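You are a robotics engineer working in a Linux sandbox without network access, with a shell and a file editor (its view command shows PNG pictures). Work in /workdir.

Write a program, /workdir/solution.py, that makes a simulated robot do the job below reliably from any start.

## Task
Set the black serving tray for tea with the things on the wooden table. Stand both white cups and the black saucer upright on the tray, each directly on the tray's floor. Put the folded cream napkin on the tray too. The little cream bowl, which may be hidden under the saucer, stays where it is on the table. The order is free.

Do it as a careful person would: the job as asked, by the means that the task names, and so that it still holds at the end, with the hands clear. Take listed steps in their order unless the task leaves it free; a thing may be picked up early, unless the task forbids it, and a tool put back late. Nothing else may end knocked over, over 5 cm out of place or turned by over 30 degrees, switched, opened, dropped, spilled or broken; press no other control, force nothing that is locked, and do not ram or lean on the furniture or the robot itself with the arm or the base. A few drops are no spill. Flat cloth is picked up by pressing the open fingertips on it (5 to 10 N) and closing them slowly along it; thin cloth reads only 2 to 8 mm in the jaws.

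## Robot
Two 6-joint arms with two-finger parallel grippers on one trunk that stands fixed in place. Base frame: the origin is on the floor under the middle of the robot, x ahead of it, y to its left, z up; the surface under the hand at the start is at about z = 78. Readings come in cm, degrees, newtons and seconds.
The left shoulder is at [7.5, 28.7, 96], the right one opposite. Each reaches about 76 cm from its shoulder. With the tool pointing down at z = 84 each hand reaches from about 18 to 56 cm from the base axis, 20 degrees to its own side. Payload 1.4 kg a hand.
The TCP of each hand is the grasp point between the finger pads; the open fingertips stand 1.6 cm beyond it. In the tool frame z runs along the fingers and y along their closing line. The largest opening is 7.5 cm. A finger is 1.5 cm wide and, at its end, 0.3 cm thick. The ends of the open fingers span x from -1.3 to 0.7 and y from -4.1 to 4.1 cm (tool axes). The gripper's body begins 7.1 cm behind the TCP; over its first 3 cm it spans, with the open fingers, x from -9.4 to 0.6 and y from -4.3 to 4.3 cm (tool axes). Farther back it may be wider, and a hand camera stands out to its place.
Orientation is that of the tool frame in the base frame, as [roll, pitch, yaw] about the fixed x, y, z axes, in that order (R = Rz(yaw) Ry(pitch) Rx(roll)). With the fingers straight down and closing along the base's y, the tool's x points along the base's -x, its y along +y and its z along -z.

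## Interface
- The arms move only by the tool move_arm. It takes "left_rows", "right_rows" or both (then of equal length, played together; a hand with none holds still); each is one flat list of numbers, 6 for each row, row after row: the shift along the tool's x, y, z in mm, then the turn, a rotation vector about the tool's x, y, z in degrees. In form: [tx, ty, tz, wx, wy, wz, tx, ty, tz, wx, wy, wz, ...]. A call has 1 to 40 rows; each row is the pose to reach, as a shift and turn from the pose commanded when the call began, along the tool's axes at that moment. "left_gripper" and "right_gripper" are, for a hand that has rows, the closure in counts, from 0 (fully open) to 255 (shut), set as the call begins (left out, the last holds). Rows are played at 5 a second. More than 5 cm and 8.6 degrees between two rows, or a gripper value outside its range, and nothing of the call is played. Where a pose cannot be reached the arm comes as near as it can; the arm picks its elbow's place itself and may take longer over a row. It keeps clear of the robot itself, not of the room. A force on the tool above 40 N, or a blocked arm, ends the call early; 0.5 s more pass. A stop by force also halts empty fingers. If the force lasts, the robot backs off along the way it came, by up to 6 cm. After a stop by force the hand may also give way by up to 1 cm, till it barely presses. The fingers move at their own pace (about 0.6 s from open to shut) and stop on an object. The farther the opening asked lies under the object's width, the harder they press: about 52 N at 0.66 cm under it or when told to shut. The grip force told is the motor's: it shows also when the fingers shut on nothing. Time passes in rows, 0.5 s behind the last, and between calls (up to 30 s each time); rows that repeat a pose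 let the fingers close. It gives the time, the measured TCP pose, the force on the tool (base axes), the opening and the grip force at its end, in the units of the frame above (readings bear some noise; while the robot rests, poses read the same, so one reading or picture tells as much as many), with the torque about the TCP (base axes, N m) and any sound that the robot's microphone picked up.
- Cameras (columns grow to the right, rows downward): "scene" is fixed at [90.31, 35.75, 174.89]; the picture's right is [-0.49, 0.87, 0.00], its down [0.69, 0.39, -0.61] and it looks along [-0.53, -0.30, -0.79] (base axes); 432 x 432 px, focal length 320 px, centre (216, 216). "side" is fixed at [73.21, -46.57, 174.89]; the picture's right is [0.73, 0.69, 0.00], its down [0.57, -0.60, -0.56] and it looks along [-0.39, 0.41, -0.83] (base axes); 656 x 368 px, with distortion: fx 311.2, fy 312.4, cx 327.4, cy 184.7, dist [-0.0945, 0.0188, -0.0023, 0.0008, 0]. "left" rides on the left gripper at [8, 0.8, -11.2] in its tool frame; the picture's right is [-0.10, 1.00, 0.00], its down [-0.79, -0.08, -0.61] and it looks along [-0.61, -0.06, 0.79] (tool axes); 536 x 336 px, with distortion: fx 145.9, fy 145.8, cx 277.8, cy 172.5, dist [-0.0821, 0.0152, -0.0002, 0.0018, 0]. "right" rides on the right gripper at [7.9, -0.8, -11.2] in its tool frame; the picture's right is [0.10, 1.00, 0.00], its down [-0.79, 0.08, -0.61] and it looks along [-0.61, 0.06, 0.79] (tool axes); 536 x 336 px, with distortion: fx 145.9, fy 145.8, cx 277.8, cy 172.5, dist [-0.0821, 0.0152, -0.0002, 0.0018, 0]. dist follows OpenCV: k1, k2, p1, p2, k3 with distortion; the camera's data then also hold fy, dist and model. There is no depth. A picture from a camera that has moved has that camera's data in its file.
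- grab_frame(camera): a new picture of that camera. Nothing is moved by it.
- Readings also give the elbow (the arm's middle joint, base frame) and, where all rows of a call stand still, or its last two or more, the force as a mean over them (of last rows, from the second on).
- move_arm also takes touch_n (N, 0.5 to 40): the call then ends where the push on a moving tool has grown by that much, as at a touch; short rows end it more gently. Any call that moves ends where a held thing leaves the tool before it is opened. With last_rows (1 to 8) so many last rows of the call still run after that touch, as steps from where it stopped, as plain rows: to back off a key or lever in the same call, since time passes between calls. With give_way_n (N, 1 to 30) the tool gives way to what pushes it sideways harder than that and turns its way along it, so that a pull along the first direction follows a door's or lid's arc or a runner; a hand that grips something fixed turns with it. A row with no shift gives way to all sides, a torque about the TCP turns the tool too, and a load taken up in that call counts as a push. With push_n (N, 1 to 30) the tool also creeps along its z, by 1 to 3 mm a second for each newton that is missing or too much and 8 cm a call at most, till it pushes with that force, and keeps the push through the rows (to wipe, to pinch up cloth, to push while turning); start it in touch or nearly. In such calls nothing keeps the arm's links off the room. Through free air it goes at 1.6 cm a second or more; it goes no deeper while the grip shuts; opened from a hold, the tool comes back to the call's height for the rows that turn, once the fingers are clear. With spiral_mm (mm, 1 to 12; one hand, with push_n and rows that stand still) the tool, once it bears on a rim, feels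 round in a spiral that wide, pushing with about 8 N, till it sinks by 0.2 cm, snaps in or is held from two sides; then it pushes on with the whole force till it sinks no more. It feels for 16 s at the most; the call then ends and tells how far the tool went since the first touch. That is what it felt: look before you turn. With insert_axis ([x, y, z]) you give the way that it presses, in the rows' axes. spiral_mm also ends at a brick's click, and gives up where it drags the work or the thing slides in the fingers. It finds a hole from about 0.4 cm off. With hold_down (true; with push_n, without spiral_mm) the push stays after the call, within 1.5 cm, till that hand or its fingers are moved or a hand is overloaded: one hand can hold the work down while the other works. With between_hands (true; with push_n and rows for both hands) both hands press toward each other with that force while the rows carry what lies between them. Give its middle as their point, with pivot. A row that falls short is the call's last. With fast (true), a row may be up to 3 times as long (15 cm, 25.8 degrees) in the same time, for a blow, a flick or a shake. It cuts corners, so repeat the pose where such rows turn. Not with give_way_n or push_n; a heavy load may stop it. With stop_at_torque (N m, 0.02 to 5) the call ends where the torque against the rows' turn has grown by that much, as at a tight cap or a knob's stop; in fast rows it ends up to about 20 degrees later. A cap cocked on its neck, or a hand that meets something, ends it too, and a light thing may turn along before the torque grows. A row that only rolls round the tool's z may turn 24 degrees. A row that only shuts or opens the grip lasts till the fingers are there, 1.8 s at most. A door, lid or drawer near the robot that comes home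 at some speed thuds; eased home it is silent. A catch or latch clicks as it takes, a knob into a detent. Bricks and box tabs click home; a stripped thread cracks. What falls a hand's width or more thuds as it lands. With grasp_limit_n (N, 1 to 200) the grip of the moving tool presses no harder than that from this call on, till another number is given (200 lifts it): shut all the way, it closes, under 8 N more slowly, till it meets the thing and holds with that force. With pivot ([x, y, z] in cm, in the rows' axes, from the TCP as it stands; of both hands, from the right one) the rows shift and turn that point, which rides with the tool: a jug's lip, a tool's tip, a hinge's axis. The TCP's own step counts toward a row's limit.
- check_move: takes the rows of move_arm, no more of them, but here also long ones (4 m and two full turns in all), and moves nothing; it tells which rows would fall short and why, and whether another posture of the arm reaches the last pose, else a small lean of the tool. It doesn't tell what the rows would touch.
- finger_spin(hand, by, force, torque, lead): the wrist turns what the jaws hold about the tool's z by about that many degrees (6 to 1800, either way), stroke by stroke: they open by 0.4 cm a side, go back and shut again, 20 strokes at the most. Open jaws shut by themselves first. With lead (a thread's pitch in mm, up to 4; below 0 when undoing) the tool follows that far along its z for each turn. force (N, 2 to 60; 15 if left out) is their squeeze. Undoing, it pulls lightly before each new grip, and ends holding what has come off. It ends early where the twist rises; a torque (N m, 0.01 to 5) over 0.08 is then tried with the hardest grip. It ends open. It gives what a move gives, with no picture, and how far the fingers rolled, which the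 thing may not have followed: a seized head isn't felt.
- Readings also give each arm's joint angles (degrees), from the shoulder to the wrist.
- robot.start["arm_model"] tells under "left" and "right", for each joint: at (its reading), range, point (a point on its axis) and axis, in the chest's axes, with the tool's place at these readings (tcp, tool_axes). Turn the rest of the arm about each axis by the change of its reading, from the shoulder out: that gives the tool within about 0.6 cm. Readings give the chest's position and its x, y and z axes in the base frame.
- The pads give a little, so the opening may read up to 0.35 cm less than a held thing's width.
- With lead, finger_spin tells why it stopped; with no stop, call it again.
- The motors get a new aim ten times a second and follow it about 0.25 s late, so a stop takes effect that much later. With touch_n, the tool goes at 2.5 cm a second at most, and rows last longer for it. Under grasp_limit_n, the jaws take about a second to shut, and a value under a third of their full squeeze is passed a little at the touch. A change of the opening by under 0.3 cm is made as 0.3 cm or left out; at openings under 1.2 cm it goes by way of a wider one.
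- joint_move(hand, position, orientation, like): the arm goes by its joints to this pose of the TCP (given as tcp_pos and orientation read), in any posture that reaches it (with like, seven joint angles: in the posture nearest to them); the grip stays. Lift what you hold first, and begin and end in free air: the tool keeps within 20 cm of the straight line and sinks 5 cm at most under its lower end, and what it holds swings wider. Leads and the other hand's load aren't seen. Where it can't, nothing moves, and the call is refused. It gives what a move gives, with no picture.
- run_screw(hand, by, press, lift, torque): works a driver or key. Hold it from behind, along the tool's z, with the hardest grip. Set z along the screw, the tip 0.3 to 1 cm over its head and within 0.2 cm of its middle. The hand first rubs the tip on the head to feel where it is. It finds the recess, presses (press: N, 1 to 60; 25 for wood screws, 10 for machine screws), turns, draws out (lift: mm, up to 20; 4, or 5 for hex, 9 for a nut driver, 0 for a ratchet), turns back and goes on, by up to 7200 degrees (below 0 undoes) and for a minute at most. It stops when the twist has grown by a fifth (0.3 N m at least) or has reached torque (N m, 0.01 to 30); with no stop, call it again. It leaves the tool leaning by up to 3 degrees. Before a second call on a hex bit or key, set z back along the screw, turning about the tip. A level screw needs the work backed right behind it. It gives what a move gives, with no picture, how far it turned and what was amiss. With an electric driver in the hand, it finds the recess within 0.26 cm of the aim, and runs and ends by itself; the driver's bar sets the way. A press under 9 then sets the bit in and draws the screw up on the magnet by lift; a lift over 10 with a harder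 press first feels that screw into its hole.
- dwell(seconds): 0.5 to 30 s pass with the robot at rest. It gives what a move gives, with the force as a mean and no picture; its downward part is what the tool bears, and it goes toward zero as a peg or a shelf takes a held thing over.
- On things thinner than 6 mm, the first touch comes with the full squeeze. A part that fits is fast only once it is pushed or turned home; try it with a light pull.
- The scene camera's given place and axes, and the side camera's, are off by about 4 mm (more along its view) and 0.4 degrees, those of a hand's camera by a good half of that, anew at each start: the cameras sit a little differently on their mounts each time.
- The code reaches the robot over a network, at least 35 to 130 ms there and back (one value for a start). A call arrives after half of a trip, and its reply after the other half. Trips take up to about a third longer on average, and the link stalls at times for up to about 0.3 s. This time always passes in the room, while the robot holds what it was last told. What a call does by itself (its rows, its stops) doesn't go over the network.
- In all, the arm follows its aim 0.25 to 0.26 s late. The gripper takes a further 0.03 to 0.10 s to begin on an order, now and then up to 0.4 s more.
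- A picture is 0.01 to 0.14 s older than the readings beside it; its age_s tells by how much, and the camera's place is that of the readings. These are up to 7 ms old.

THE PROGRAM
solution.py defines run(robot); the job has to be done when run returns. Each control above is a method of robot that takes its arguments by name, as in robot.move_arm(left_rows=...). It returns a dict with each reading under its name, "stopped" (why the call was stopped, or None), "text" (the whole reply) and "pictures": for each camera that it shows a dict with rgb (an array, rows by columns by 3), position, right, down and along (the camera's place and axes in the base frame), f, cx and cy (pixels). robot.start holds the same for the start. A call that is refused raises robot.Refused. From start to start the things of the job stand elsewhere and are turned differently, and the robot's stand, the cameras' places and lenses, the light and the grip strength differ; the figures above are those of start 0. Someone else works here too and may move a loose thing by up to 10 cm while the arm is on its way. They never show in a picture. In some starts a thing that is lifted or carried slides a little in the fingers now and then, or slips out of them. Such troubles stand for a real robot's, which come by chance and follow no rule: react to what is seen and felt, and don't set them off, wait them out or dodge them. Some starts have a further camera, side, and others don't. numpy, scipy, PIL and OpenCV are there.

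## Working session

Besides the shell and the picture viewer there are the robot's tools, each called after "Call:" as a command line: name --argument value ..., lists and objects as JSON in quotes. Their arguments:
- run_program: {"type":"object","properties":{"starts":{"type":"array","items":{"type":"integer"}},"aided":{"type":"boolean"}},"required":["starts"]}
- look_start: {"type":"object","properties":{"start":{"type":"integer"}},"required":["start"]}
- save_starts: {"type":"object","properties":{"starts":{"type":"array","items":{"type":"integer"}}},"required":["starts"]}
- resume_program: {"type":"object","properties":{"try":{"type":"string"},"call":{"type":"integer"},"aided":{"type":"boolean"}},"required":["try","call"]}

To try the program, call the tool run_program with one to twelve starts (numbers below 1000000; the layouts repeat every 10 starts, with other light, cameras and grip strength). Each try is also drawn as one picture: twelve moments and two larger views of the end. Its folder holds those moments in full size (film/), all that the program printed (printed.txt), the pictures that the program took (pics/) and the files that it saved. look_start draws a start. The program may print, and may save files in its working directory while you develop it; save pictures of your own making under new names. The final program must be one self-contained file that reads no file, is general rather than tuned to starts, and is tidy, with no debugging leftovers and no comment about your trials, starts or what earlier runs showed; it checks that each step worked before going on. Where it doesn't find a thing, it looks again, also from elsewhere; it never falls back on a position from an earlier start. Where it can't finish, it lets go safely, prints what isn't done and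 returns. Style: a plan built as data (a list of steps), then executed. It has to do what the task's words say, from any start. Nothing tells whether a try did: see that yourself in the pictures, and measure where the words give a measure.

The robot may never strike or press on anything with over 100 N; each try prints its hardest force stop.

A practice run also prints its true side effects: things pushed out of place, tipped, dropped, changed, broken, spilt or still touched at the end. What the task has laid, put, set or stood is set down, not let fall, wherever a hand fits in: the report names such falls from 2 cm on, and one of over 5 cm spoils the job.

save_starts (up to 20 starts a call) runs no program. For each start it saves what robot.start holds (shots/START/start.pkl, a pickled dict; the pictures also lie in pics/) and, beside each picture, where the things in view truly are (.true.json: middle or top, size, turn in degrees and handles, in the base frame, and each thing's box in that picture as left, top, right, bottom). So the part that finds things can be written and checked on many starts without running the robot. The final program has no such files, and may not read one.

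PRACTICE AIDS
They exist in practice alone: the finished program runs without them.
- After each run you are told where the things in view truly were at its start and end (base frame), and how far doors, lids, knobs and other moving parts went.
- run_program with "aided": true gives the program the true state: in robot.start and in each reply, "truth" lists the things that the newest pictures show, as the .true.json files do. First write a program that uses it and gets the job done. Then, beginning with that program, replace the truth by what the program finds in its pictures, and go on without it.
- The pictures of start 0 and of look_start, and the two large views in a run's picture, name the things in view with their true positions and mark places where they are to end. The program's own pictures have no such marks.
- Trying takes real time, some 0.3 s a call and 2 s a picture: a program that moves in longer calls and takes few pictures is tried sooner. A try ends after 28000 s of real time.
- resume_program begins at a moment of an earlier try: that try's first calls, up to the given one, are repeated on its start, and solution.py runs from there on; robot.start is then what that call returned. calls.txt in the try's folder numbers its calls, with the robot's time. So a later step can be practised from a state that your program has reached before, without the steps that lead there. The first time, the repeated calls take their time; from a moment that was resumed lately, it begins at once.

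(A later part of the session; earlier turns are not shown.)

View /tmp/m_scene0.png

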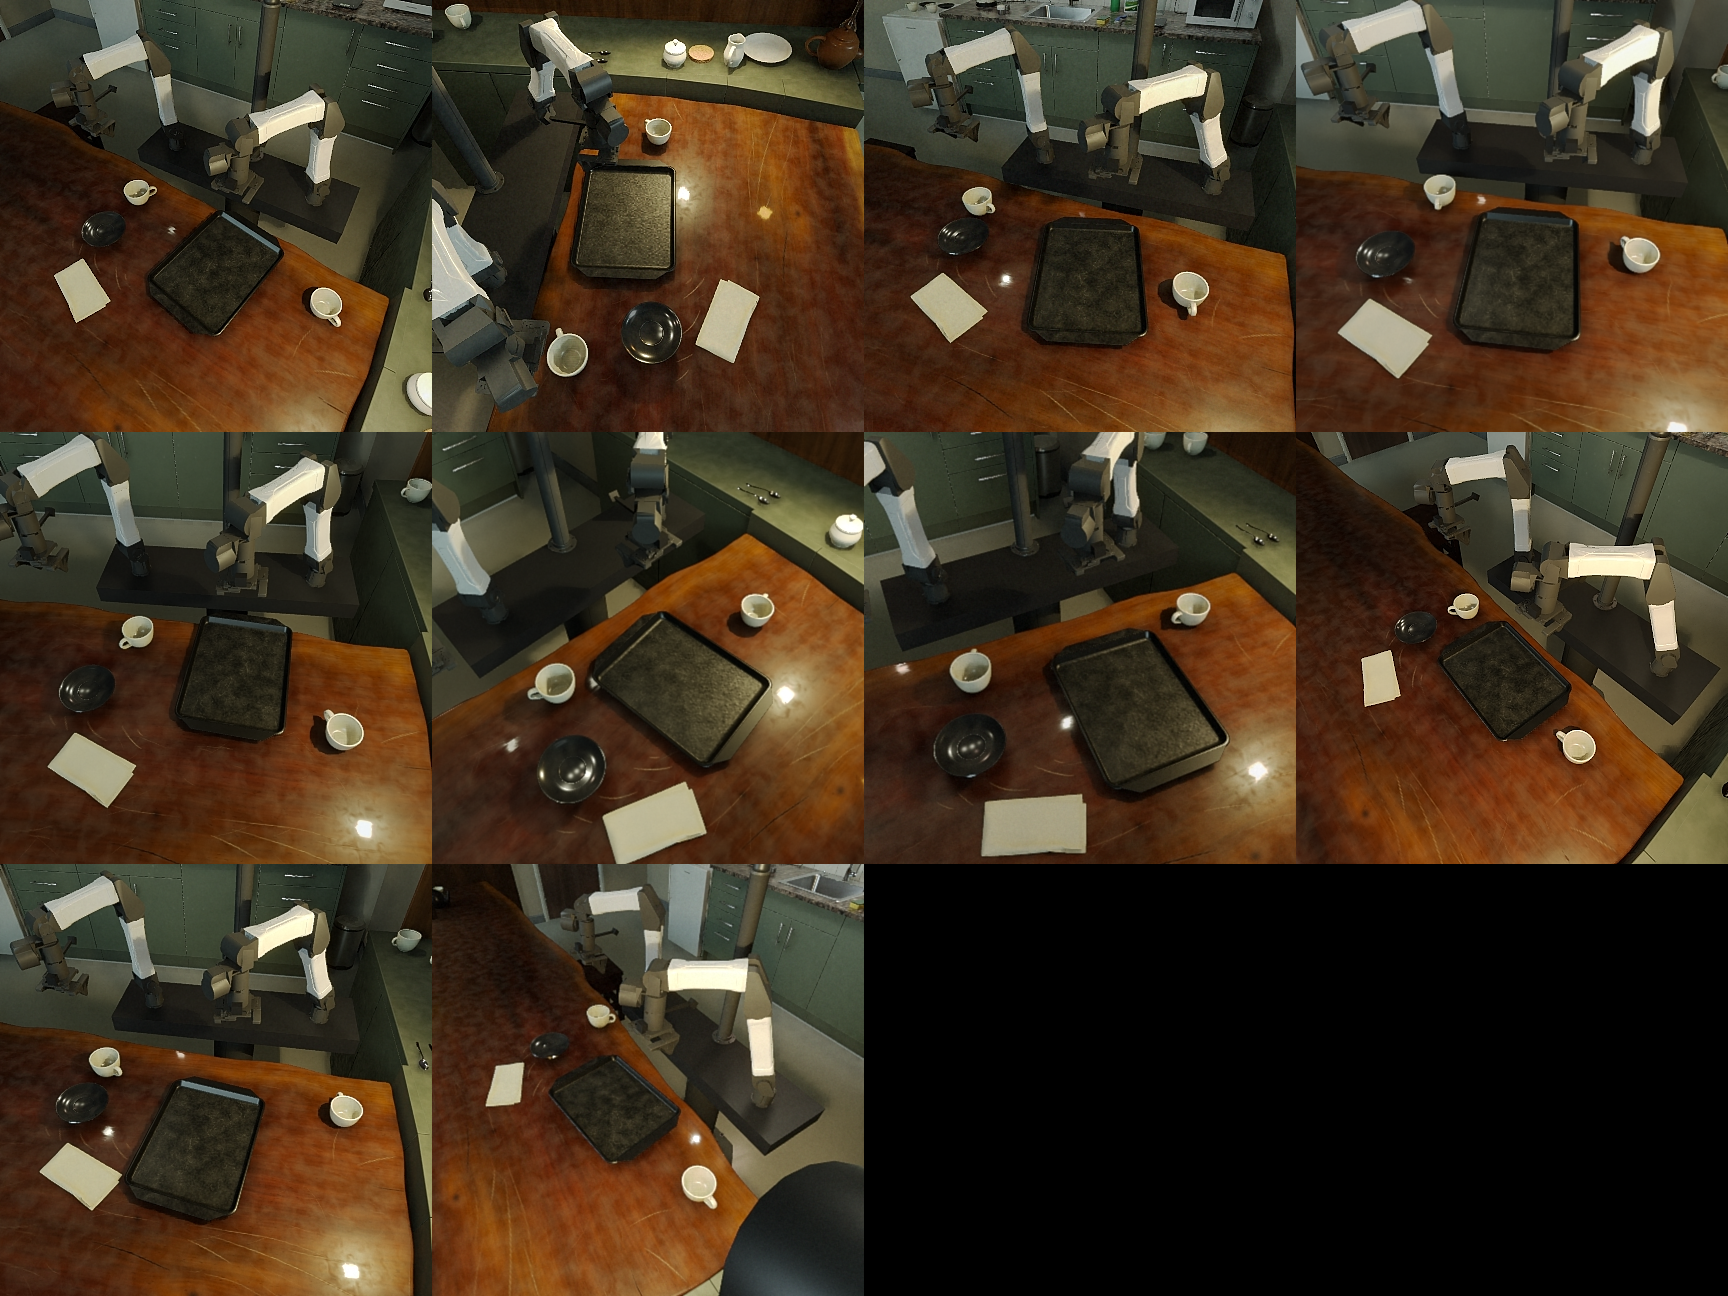

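View /tmp/m_scene1.png

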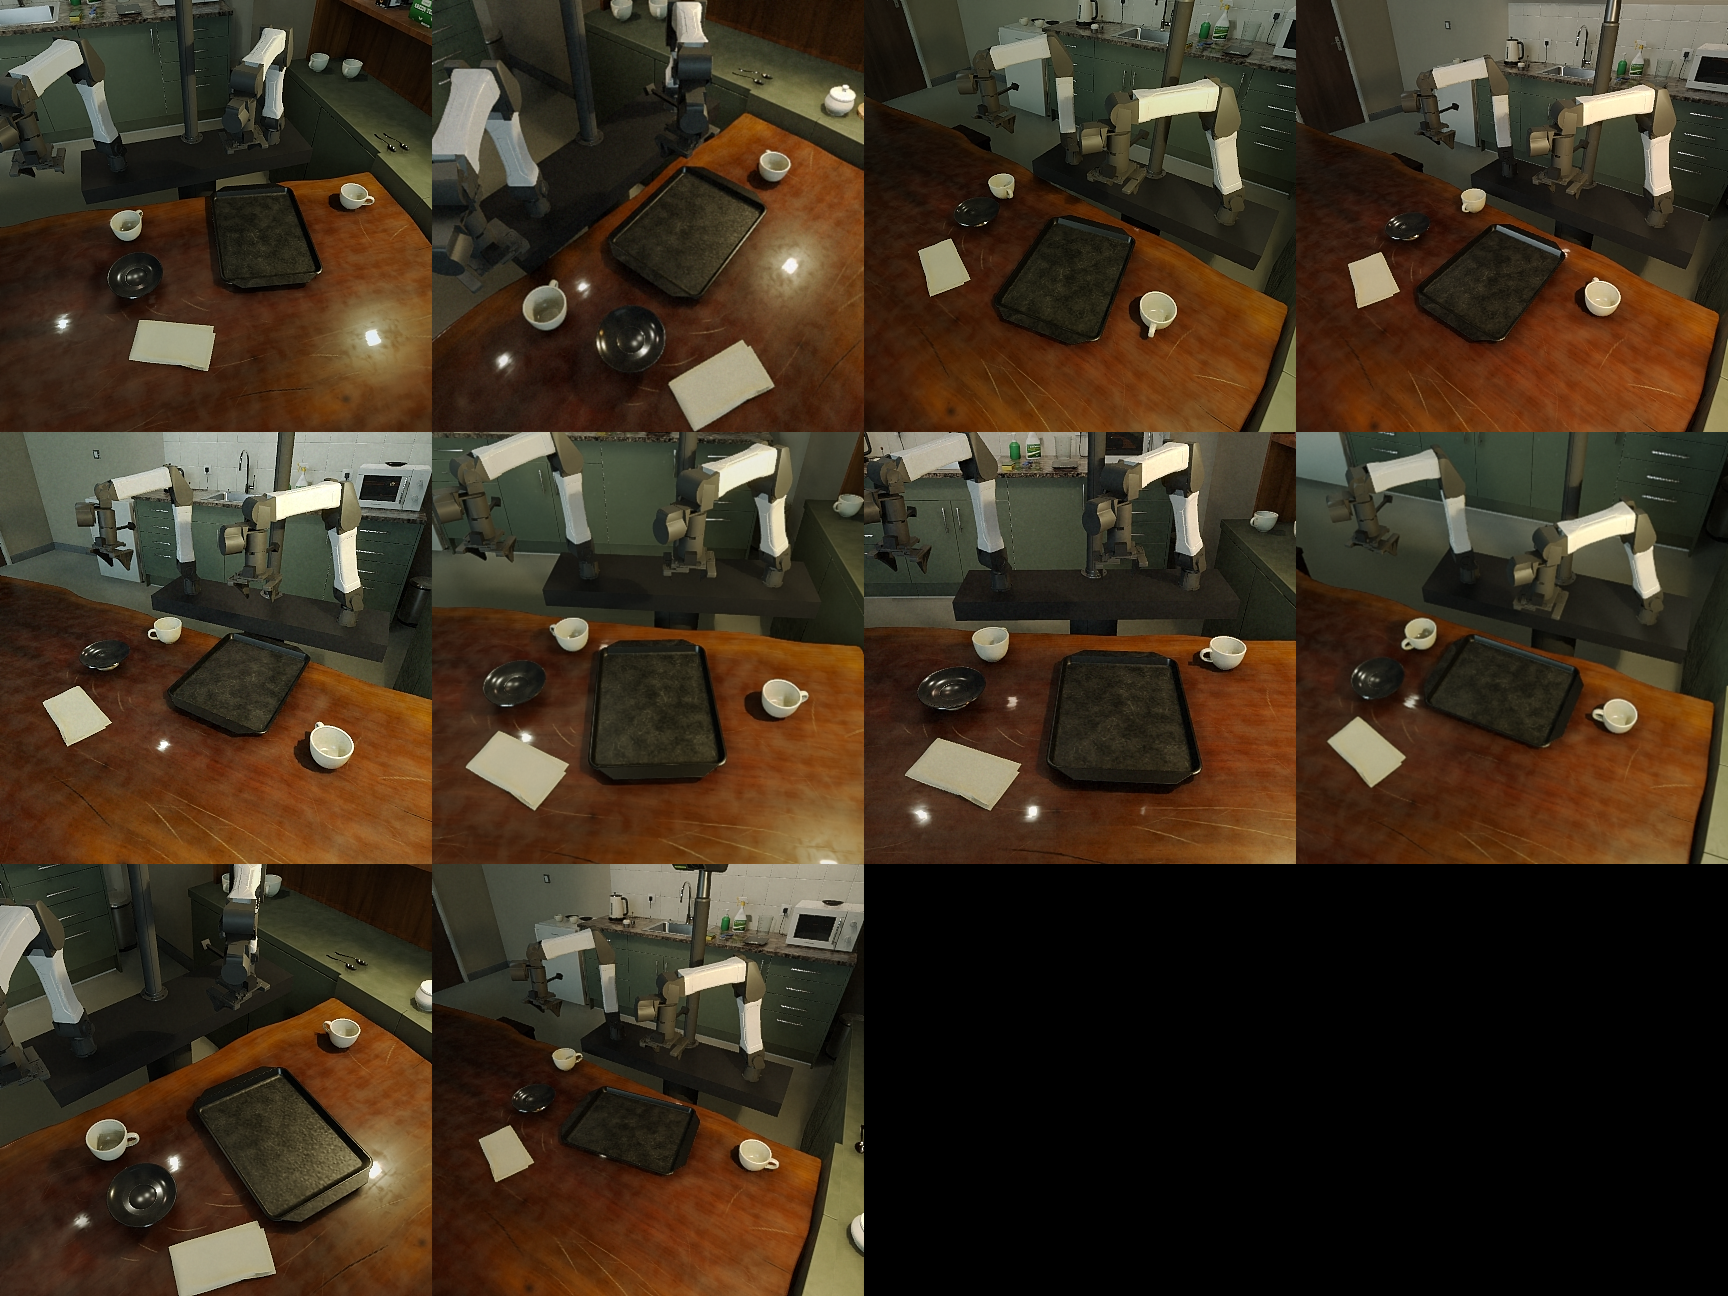

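```bash
cd /workdir; python3 -c "
from PIL import Image
w,h=656,368
im=Image.new('RGB',(w*3,h*3))
for i in range(9):
    im.paste(Image.open(f'/workdir/shots/{i+1}/pics/000_side.png'),((i%3)*w,(i//3)*h))
im.save(f'/tmp/m_side.png')
w,h=536,336
im=Image.new('RGB',(w*2,h*2))
for i,(s,c) in enumerate([(1,'left'),(1,'right'),(3,'left'),(3,'right')]):
    im.paste(Image.open(f'/workdir/shots/{s}/pics/000_{c}.png'),((i%2)*w,(i//2)*h))
im=im.resize((w*3,h*3),Image.LANCZOS)
im.save(f'/tmp/m_hand.png')
"
python3 -c "
import pickle
for s in range(20):
    d=pickle.load(open(f'/workdir/shots/{s}/start.pkl','rb'))
    print(s, [(c,p['rgb'].shape[:2],p['f'],p['cx'],p['cy'],list(p.get('dist',[]))[:2]) for c,p in d['pictures'].items() if c in('left','side')], d['pictures']['side']['position'])
" | sed 's/np.float64//g'
```

```text
0 [('left', (336, 536), 145.9, 277.8, 172.5, [(-0.0821), (0.0152)]), ('side', (368, 656), 311.2, 327.4, 184.7, [(-0.0945), (0.0188)])] [ 73.21 -46.57 174.89]
1 [('left', (336, 536), 145.9, 277.8, 172.5, [(-0.0821), (0.0152)]), ('side', (368, 656), 461.3, 327.4, 184.7, [(-0.0945), (0.0188)])] [109.42   8.96 154.64]
2 [('left', (336, 536), 145.9, 277.8, 172.5, [(-0.0821), (0.0152)]), ('side', (368, 656), 336.2, 327.4, 184.7, [(-0.0945), (0.0188)])] [ 85.03 -60.23 156.58]
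3 [('left', (336, 536), 145.9, 277.8, 172.5, [(-0.0821), (0.0152)]), ('side', (368, 656), 322.6, 327.4, 184.7, [(-0.0945), (0.0188)])] [ 70.9  -63.75 163.21]
4 [('left', (336, 536), 145.9, 277.8, 172.5, [(-0.0821), (0.0152)]), ('side', (368, 656), 320.4, 327.4, 184.7, [(-0.0945), (0.0188)])] [ 72.83 -56.17 166.56]
5 [('left', (336, 536), 145.9, 277.8, 172.5, [(-0.0821), (0.0152)]), ('side', (368, 656), 384.3, 327.4, 184.7, [(-0.0945), (0.0188)])] [ 77.85  34.31 168.45]
6 [('left', (336, 536), 145.9, 277.8, 172.5, [(-0.0821), (0.0152)]), ('side', (368, 656), 462.4, 327.4, 184.7, [(-0.0945), (0.0188)])] [107.41  55.65 193.58]
7 [('left', (336, 536), 145.9, 277.8, 172.5, [(-0.0821), (0.0152)]), ('side', (368, 656), 462.4, 327.4, 184.7, [(-0.0945), (0.0188)])] [123.38 -72.07 174.2 ]
8 [('left', (336, 536), 145.9, 277.8, 172.5, [(-0.0821), (0.0152)]), ('side', (368, 656), 323.3, 327.4, 184.7, [(-0.0945), (0.0188)])] [ 81.79 -62.62 166.81]
9 [('left', (336, 536), 145.9, 277.8, 172.5, [(-0.0821), (0.0152)]), ('side', (368, 656), 403.8, 327.4, 184.7, [(-0.0945), (0.0188)])] [111.96  -6.75 163.71]
10 [('left', (336, 536), 145.9, 277.8, 172.5, [(-0.0821), (0.0152)]), ('side', (368, 656), 462.4, 327.4, 184.7, [(-0.0945), (0.0188)])] [109.76  76.88 183.97]
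11 [('left', (336, 536), 145.9, 277.8, 172.5, [(-0.0821), (0.0152)]), ('side', (368, 656), 462.4, 327.4, 184.7, [(-0.0945), (0.0188)])] [139.27  10.01 173.68]
12 [('left', (336, 536), 145.9, 277.8, 172.5, [(-0.0821), (0.0152)]), ('side', (368, 656), 357.0, 327.4, 184.7, [(-0.0945), (0.0188)])] [ 99.3  -41.62 156.79]
13 [('left', (336, 536), 145.9, 277.8, 172.5, [(-0.0821), (0.0152)]), ('side', (368, 656), 462.4, 327.4, 184.7, [(-0.0945), (0.0188)])] [129.24 -63.99 166.53]
14 [('left', (336, 536), 145.9, 277.8, 172.5, [(-0.0821), (0.0152)]), ('side', (368, 656), 364.9, 327.4, 184.7, [(-0.0945), (0.0188)])] [ 77.34 -77.8  140.43]
15 [('left', (336, 536), 145.9, 277.8, 172.5, [(-0.0821), (0.0152)]), ('side', (368, 656), 357.9, 327.4, 184.7, [(-0.0945), (0.0188)])] [ 60.84  57.52 156.44]
16 [('left', (336, 536), 145.9, 277.8, 172.5, [(-0.0821), (0.0152)]), ('side', (368, 656), 462.4, 327.4, 184.7, [(-0.0945), (0.0188)])] [181.1  -65.85 179.35]
17 [('left', (336, 536), 145.9, 277.8, 172.5, [(-0.0821), (0.0152)]), ('side', (368, 656), 337.2, 327.4, 184.7, [(-0.0945), (0.0188)])] [ 95.69 -32.24 170.31]
18 [('left', (336, 536), 145.9, 277.8, 172.5, [(-0.0821), (0.0152)]), ('side', (368, 656), 376.9, 327.4, 184.7, [(-0.0945), (0.0188)])] [ 65.64  51.5  175.85]
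19 [('left', (336, 536), 145.9, 277.8, 172.5, [(-0.0821), (0.0152)]), ('side', (368, 656), 341.7, 327.4, 184.7, [(-0.0945), (0.0188)])] [ 82.74 -72.06 152.69]
```

View /tmp/m_side.png

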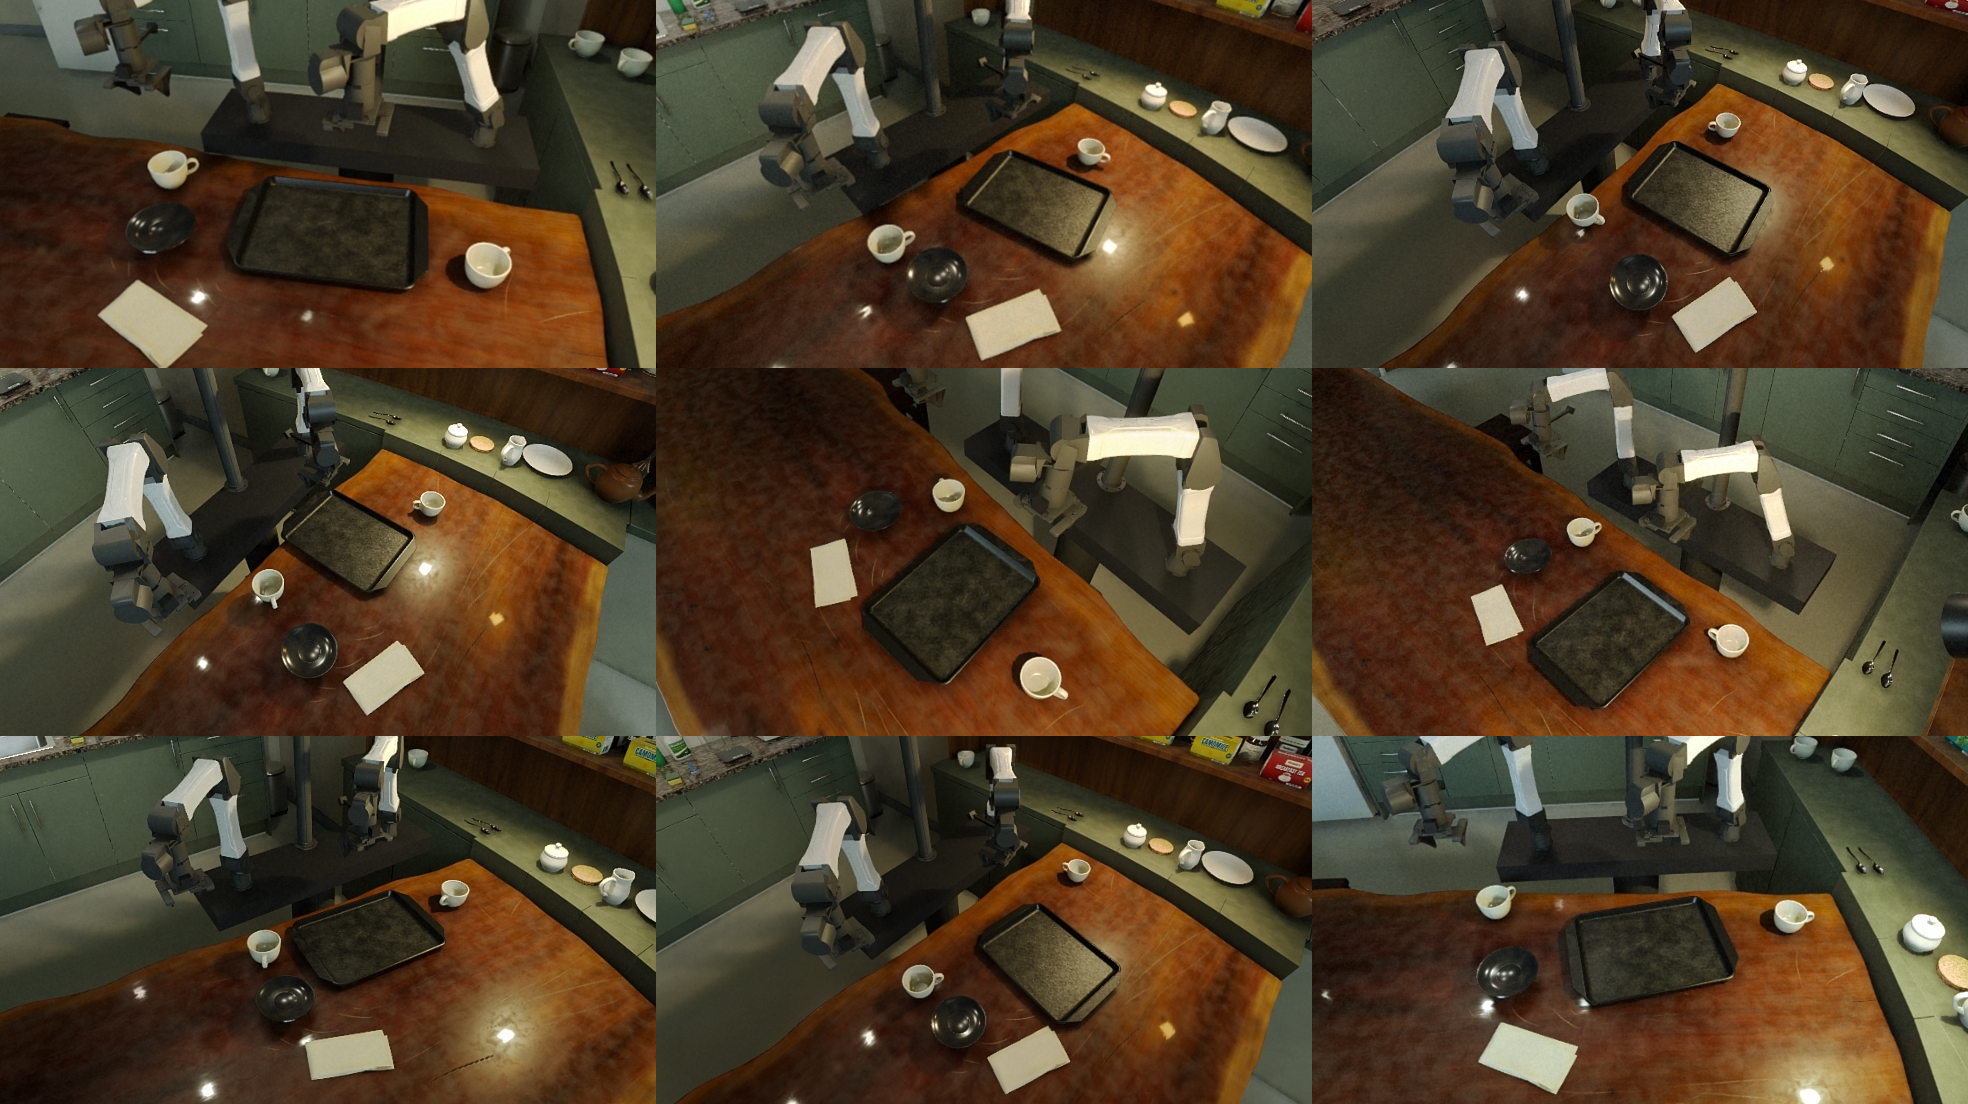

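View /tmp/m_hand.png

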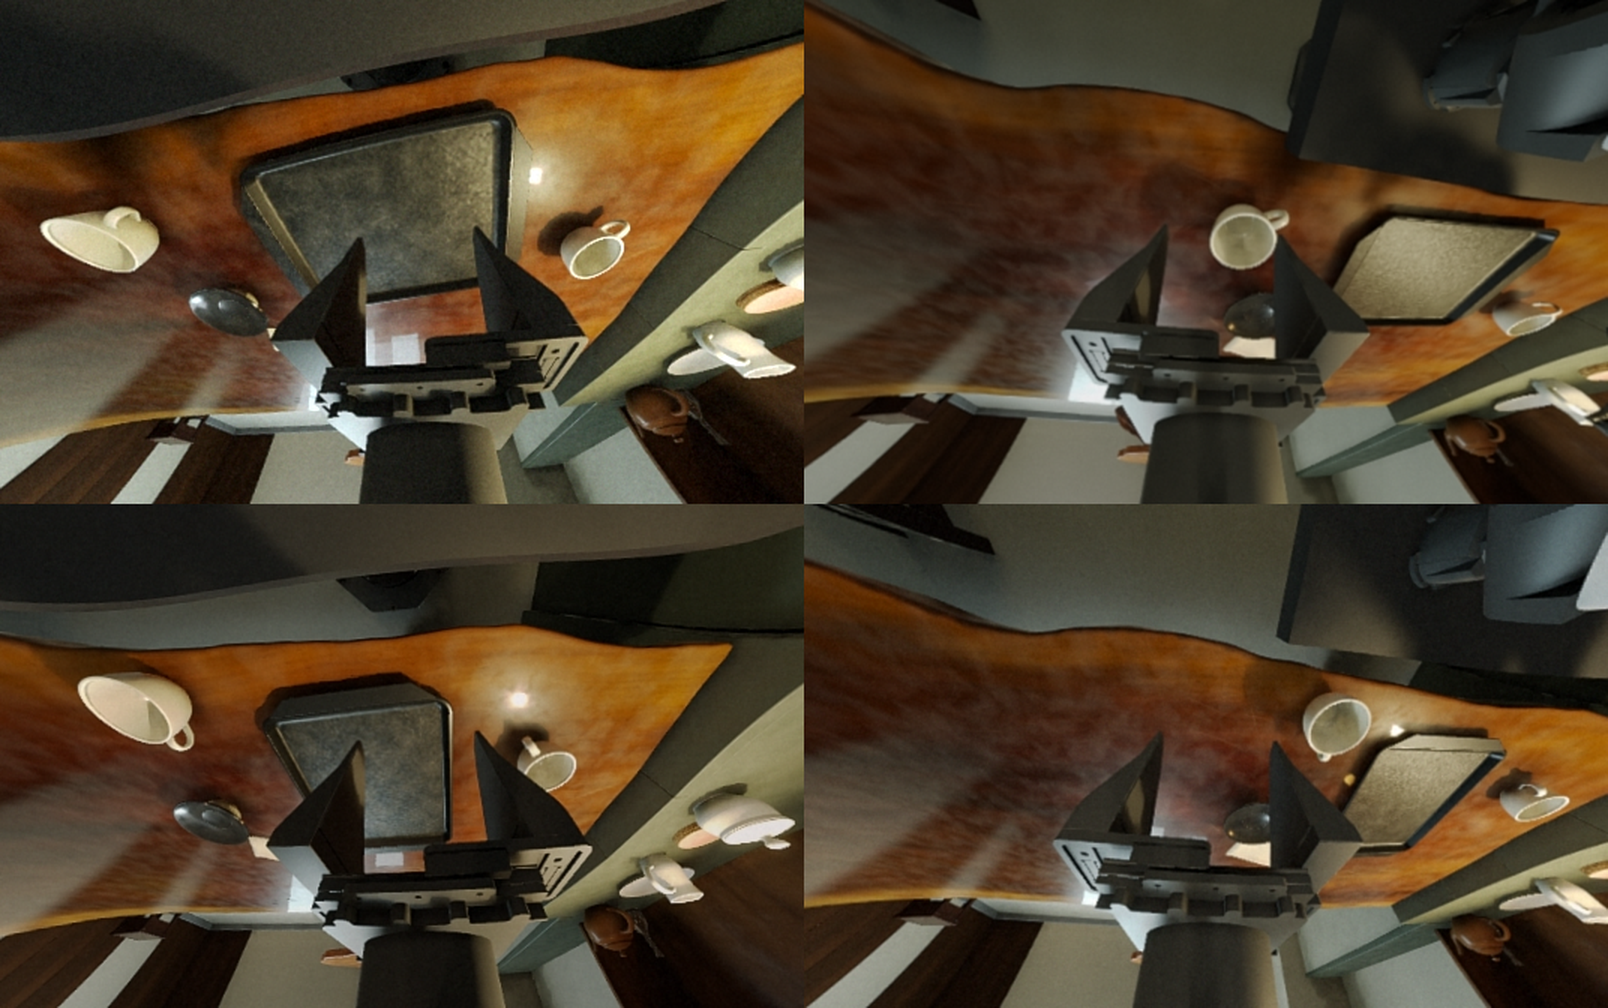

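```bash
mkdir -p /workdir/dev && cd /workdir/dev && cat > kin.py <<'EOF'
import numpy as np, pickle
from scipy.spatial.transform import Rotation as Rot
def rot(axis, deg):
    a=np.asarray(axis,float); a=a/np.linalg.norm(a)
    return Rot.from_rotvec(a*np.radians(deg)).as_matrix()
class Model:
    def __init__(s, start, hand):
        m=start['arm_model'][hand]
        idx=[i for i,a in enumerate(m['axis']) if np.linalg.norm(a)>0.5]
        s.idx=idx
        C=np.array(start['chest axes']).T; c=np.array(start['chest position'])
        s.at=np.array(m['at'])[idx]; s.rng=np.array(m['range'])[idx]
        s.pt=np.array(m['point'])[idx]@C.T+c; s.ax=np.array(m['axis'])[idx]@C.T
        s.ax/=np.linalg.norm(s.ax,axis=1)[:,None]
        s.tcp=C@np.array(m['tcp'])+c; s.R=C@np.array(m['tool_axes']).T
    def fk(s,q,full=False):
        R=np.eye(3); t=np.zeros(3); P=[];A=[]
        for i in range(6):
            P.append(R@s.pt[i]+t); A.append(R@s.ax[i])
            r=rot(s.ax[i],q[i]-s.at[i]); t=t+R@(s.pt[i]-r@s.pt[i]); R=R@r
        if full: return R@s.tcp+t,R@s.R,np.array(P),np.array(A)
        return R@s.tcp+t,R@s.R
    def ik(s,p,Rt,q0=None,n=60):
        q=np.array(s.at if q0 is None else q0,float)
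        for _ in range(n):
            x,R,P,A=s.fk(q,True)
            e=np.r_[p-x,20*Rot.from_matrix(Rt@R.T).as_rotvec()]
            if np.linalg.norm(e)<0.01: break
            J=np.vstack([np.cross(A,x-P).T,20*A.T])
            dq=np.degrees(J.T@np.linalg.solve(J@J.T+0.5*np.eye(6),e))
            dq*=min(1,20/np.abs(dq).max())
            q=np.clip(q+dq,s.rng[:,0],s.rng[:,1])
        return q,np.linalg.norm(e)
if __name__=='__main__':
    st=pickle.load(open('/workdir/shots/0/start.pkl','rb'))
    np.set_printoptions(precision=2,suppress=True)
    for h in ('left','right'):
        m=Model(st,h)
        for q in ([0,0,90,0,90,0],[0,0,90,80,90,0],[0,60,30,20,90,0],[0,70,10,0,90,0]):
            x,R,P,A=m.fk(q,True); print(h,q,x,'\n',R,'\n',P,'\n',A[:,:].tolist() if 0 else '')
EOF
python3 kin.py
```

```text
left [0, 0, 90, 0, 90, 0] [ 56.56  29.99 124.02] 
 [[ 0.  0.  1.]
 [ 0.  1. -0.]
 [-1.  0.  0.]] 
 [[  6.03  30.    91.92]
 [  8.03  29.99  96.01]
 [  8.03  30.   122.41]
 [ 32.52  29.99 128.41]
 [ 39.93  29.99 132.37]
 [ 43.45  29.98 128.42]] 
 
left [0, 0, 90, 80, 90, 0] [ 32.37  30.   103.98] 
 [[-0.98  0.    0.17]
 [ 0.    1.   -0.  ]
 [-0.17  0.   -0.98]] 
 [[  6.03  30.    91.92]
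 [  8.03  29.99  96.01]
 [  8.03  30.   122.41]
 [ 32.52  29.99 128.41]
 [ 37.71  29.99 121.8 ]
 [ 34.43  29.99 117.65]] 
 
left [0, 60, 30, 20, 90, 0] [ 76.46  29.98 102.86] 
 [[-0.34  0.    0.94]
 [ 0.    1.   -0.  ]
 [-0.94  0.   -0.34]] 
 [[  6.03  30.    91.92]
 [  8.03  29.99  96.01]
 [ 30.89  29.99 109.2 ]
 [ 55.38  29.99 115.21]
 [ 63.7   29.98 116.39]
 [ 65.65  29.98 111.48]] 
 
left [0, 70, 10, 0, 90, 0] [ 80.34  29.98 115.05] 
 [[ 0.17  0.    0.98]
 [ 0.    1.   -0.  ]
 [-0.98  0.    0.17]] 
 [[  6.03  30.    91.92]
 [  8.03  29.99  96.01]
 [ 32.83  29.99 105.03]
 [ 55.91  29.99 115.2 ]
 [ 62.52  29.98 120.38]
 [ 66.67  29.98 117.1 ]] 
 
right [0, 0, 90, 0, 90, 0] [ 56.55 -30.01 124.  ] 
 [[-0.  0.  1.]
 [-0.  1. -0.]
 [-1. -0. -0.]] 
 [[  6.01 -30.    91.92]
 [  8.01 -30.    96.01]
 [  8.01 -30.   122.41]
 [ 32.52 -30.   128.41]
 [ 39.91 -30.   132.36]
 [ 43.45 -30.01 128.41]] 
 
right [0, 0, 90, 80, 90, 0] [ 32.35 -30.01 103.98] 
 [[-0.98  0.    0.17]
 [ 0.    1.   -0.  ]
 [-0.17 -0.   -0.98]] 
 [[  6.01 -30.    91.92]
 [  8.01 -30.    96.01]
 [  8.01 -30.   122.41]
 [ 32.52 -30.   128.41]
 [ 37.69 -30.   121.81]
 [ 34.41 -30.01 117.64]] 
 
right [0, 60, 30, 20, 90, 0] [ 76.46 -30.01 102.85] 
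 [[-0.34  0.    0.94]
 [ 0.    1.   -0.  ]
 [-0.94 -0.   -0.34]] 
 [[  6.01 -30.    91.92]
 [  8.01 -30.    96.01]
 [ 30.88 -30.   109.21]
 [ 55.38 -30.   115.21]
 [ 63.69 -30.01 116.39]
 [ 65.66 -30.01 111.47]] 
 
right [0, 70, 10, 0, 90, 0] [ 80.35 -30.01 115.04] 
 [[ 0.17  0.    0.98]
 [-0.    1.   -0.  ]
 [-0.98 -0.    0.17]] 
 [[  6.01 -30.    91.92]
 [  8.01 -30.    96.01]
 [ 32.82 -30.   105.04]
 [ 55.92 -30.   115.2 ]
 [ 62.52 -30.01 120.37]
 [ 66.68 -30.01 117.1 ]] 
 
```

```bash
cd /workdir/dev && cat > lib0.py <<'EOF'
import numpy as np, pickle, time
from scipy.spatial.transform import Rotation as Rot
np.set_printoptions(precision=2,suppress=True,linewidth=160)
def unit(v):
    v=np.asarray(v,float); return v/np.linalg.norm(v)
def rot(axis,deg): return Rot.from_rotvec(unit(axis)*np.radians(deg)).as_matrix()
DOWN=np.diag([-1.,1.,-1.])
def frame(head,tilt=0,roll=0):
    return rot([0,0,1],head)@rot([0,1,0],-tilt)@DOWN@rot([0,0,1],roll)
LOG=[]
class Arm:
    def __init__(s,robot,hand):
        s.robot=robot; s.h=hand; s.r=robot.start
    def __getitem__(s,k): return s.r[s.h+'_'+k]
    @property
    def p(s): return np.array(s['tcp_pos'])
    @property
    def R(s): return Rot.from_euler('xyz',s['orientation'],degrees=True).as_matrix()
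    def rows(s,way,step=3.0,turn=6.0):
        p0,R0=s.p,s.R; out=[]; pa,Ra=p0,R0
        for pb,Rb in way:
            pb=np.array(pb,float); w=Rot.from_matrix(Ra.T@Rb).as_rotvec()
            n=int(max(1,np.ceil(np.linalg.norm(pb-pa)/step),np.ceil(np.degrees(np.linalg.norm(w))/turn)))
            for i in range(1,n+1):
                p=pa+(pb-pa)*i/n; R=Ra@Rot.from_rotvec(w*i/n).as_matrix()
                out.append(np.r_[10*R0.T@(p-p0),np.degrees(Rot.from_matrix(R0.T@R).as_rotvec())])
            pa,Ra=pb,Rb
        return out
    def play(s,rows,grip=None,tag='',**kw):
        a={s.h+'_rows':[float(v) for r in rows for v in r]}
        if grip is not None: a[s.h+'_gripper']=int(grip)
        s.r=s.robot.move_arm(**a,**kw); LOG.append((tag,s.r))
        print(len(LOG),tag,s.h,'t',s.r['time'],'p',s.p,'o',s['orientation'],'F',s['force'],'T',s['torque'],'w',s['width'],s['finger_force'],'q',s['joint angles'],'stop',s.r['stopped'],list(s.r.get('pictures',{})))
        return s.r
    def go(s,p,R=None,grip=None,step=3.0,turn=6.0,hold=0,tag='',**kw):
        R=s.R if R is None else R
        rows=s.rows([(p,R)],step,turn); rows+= [rows[-1]]*hold
        r=s.play(rows,grip,tag,**kw)
        print('     err',s.p-np.array(p),np.degrees(Rot.from_matrix(s.R@R.T).as_rotvec()))
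        return r
def save():
    pickle.dump(LOG,open('log.pkl','wb'))
EOF
cat > e1.py <<'EOF'
def run(robot):
    L,Rr=Arm(robot,'left'),Arm(robot,'right')
    print(dir(robot))
    print(robot.start.get('truth'))
    r=Rr.go([35,-45,100],frame(0),tag='a')
    print(r['text']); print(r.keys())
    r=robot.check_move(right_rows=[-400,0,100,0,0,0]); print(r)
    r=robot.grab_frame(camera='scene'); print(r['text'],r.keys())
    Rr.go([35,-45,100],frame(0),tag='corr')
    Rr.go([35,-45,100],frame(0),tag='corr')
    L.go([40,15,104],frame(-70,60),tag='Llook')
    Rr.go([42,-15,105],frame(0),tag='pose0')
    r=robot.grab_frame(camera='left'); LOG.append(('l0',r))
    Rr.go([42,-15,105],frame(90),tag='pose90')
    r=robot.grab_frame(camera='left'); LOG.append(('l90',r))
    Rr.go([42,-15,105],frame(90),grip=255,hold=4,tag='pose90')
    r=robot.grab_frame(camera='left'); LOG.append(('l90c',r))
    Rr.go([42,-15,105],frame(0),hold=4,tag='pose0')
    r=robot.grab_frame(camera='left'); LOG.append(('l0c',r))
    for g in (230,200,150,100,50,0):
        Rr.play([np.zeros(6)]*4,grip=g,tag='g%d'%g)
    save()
EOF
cat lib0.py e1.py > ../solution.py
```

```text
(no output)
```

Call:
run_program --starts '[0]' --aided true

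```text
start 0: the program ran to its end; ended at 22 s after 20 calls; force stops 0; side effects: none; picture: runs/002_start0/film.png
truly, at the start (base frame, cm): saucer middle [53.0, -30.0, 82.1], turned -90.0 degrees; tray top [44.5, 11.0, 78.3], turned -11.0 degrees; small cup middle [42.1, 47.3, 81.1], turned 54.0 degrees; large cup middle [32.7, -29.5, 81.4], turned 135.0 degrees; napkin middle [72.9, -23.9, 78.2], its own corners [[71.5, -12.8, 78.1], [72.8, -13.4, 78.4], [71.4, -13.3, 78.2], [73.6, -12.9, 78.2]], 27% lying open; serving tray middle [44.5, 11.0, 79.2], turned -11.0 degrees; tasting bowl middle [53.0, -30.0, 79.5], turned -90.0 degrees
truly, at the end (base frame, cm): saucer middle [53.0, -30.0, 82.1], turned -90.0 degrees; tray top [44.5, 11.0, 78.3], turned -11.0 degrees; small cup middle [42.1, 47.3, 81.1], turned 54.0 degrees; large cup middle [32.7, -29.5, 81.4], turned 135.0 degrees; napkin middle [72.9, -23.9, 78.2], its own corners [[71.5, -12.8, 78.1], [72.8, -13.4, 78.4], [71.4, -13.3, 78.2], [73.6, -12.9, 78.2]], 27% lying open; serving tray middle [44.5, 11.0, 79.2], turned -11.0 degrees; tasting bowl middle [53.0, -30.0, 79.5], turned -90.0 degrees
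0.0, -24.3] stop None []
     err [0.02 0.   0.07] [-0.1 -0.2  0.1]
3 corr right t 3.2 p [ 34.97 -44.95 100.07] o [180.0, -0.2, -179.8] F [-7.9, 3.2, -3.4] T [0.02, -0.05, 0.05] w 7.49 0.1 q [-24.0, 21.5, 0.0, 74.3, 84.4, 90.1, -24.2] stop None []
     err [-0.03  0.05  0.07] [-0.   0.2  0.2]
4 Llook left t 6.8 p [ 39.59  15.08 103.63] o [-178.6, 59.6, 111.7] F [-3.6, -0.5, -1.5] T [0.08, 0.07, 0.1] w 7.49 0.0 q [6.8, -4.4, 0.0, 109.6, 37.2, 39.8, -44.1] stop None []
     err [-0.41  0.08 -0.37] [0.12 0.8  0.49]
5 pose0 right t 8.4 p [ 37.88 -34.29 101.45] o [179.7, -0.1, -179.9] F [-1.5, 0.5, -3.1] T [0.02, -0.03, 0.05] w 7.49 0.1 q [-6.9, 21.9, 0.0, 70.5, 87.8, 89.7, -7.0] stop None []
     err [ -4.12 -19.29  -3.55] [0.3 0.1 0.1]
7 pose90 right t 9.4 p [ 38.18 -32.35 101.46] o [179.7, 0.1, -171.4] F [5.1, -1.5, 2.0] T [0.01, 0.01, -0.02] w 7.49 0.1 q [-2.8, 21.9, 0.0, 70.5, 87.6, 89.7, -11.4] stop None []
     err [ -3.82 -17.35  -3.54] [  0.3    0.18 -81.4 ]
9 pose90 right t 11.1 p [ 38.41 -30.49 101.63] o [179.7, 0.3, -162.7] F [0.6, -0.1, -0.9] T [0.03, 0.01, -0.05] w 0.0 35.3 q [1.1, 21.9, 0.0, 69.9, 88.0, 89.6, -16.2] stop None []
     err [ -3.59 -15.49  -3.37] [  0.45   0.07 -72.7 ]
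11 pose0 right t 12.0 p [ 38.45 -29.63 101.71] o [179.7, 0.5, -163.4] F [3.4, 0.0, -0.1] T [0.0, 0.04, 0.03] w 0.0 35.3 q [2.4, 21.9, 0.0, 69.7, 88.0, 89.6, -14.2] stop None []
     err [ -3.55 -14.63  -3.29] [ 0.37 -0.45 16.6 ]
13 g230 right t 13.7 p [ 38.46 -29.63 101.71] o [179.7, 0.5, -163.5] F [-0.9, -0.4, -2.2] T [-0.03, -0.04, 0.03] w 0.8 0.0 q [2.4, 22.0, 0.0, 69.7, 88.0, 89.6, -14.2] stop None []
14 g200 right t 15.3 p [ 38.47 -29.61 101.7 ] o [179.7, 0.5, -163.4] F [1.6, -0.4, 0.9] T [0.02, 0.05, 0.03] w 1.61 0.0 q [2.4, 21.9, 0.0, 69.7, 87.9, 89.6, -14.2] stop None []
15 g150 right t 16.9 p [ 38.48 -29.61 101.71] o [179.7, 0.6, -163.4] F [0.1, -0.2, -0.1] T [0.0, 0.0, 0.03] w 3.11 0.0 q [2.4, 21.9, 0.0, 69.7, 87.9, 89.6, -14.2] stop None []
16 g100 right t 18.5 p [ 38.49 -29.6  101.71] o [179.7, 0.6, -163.4] F [1.2, 0.2, 1.1] T [0.02, 0.07, 0.03] w 4.58 0.0 q [2.4, 21.9, 0.0, 69.7, 87.9, 89.6, -14.2] stop None []
17 g50 right t 20.1 p [ 38.5  -29.61 101.71] o [179.8, 0.6, -163.4] F [0.8, 0.3, 0.4] T [0.01, 0.03, 0.0] w 5.98 0.1 q [2.4, 21.9, 0.0, 69.7, 87.8, 89.6, -14.2] stop None []
18 g0 right t 21.5 p [ 38.5  -29.61 101.71] o [179.8, 0.7, -163.4] F [3.7, -0.4, 1.6] T [0.02, 0.04, -0.04] w 7.49 0.0 q [2.4, 21.9, 0.0, 69.7, 87.8, 89.6, -14.2] stop None []
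```

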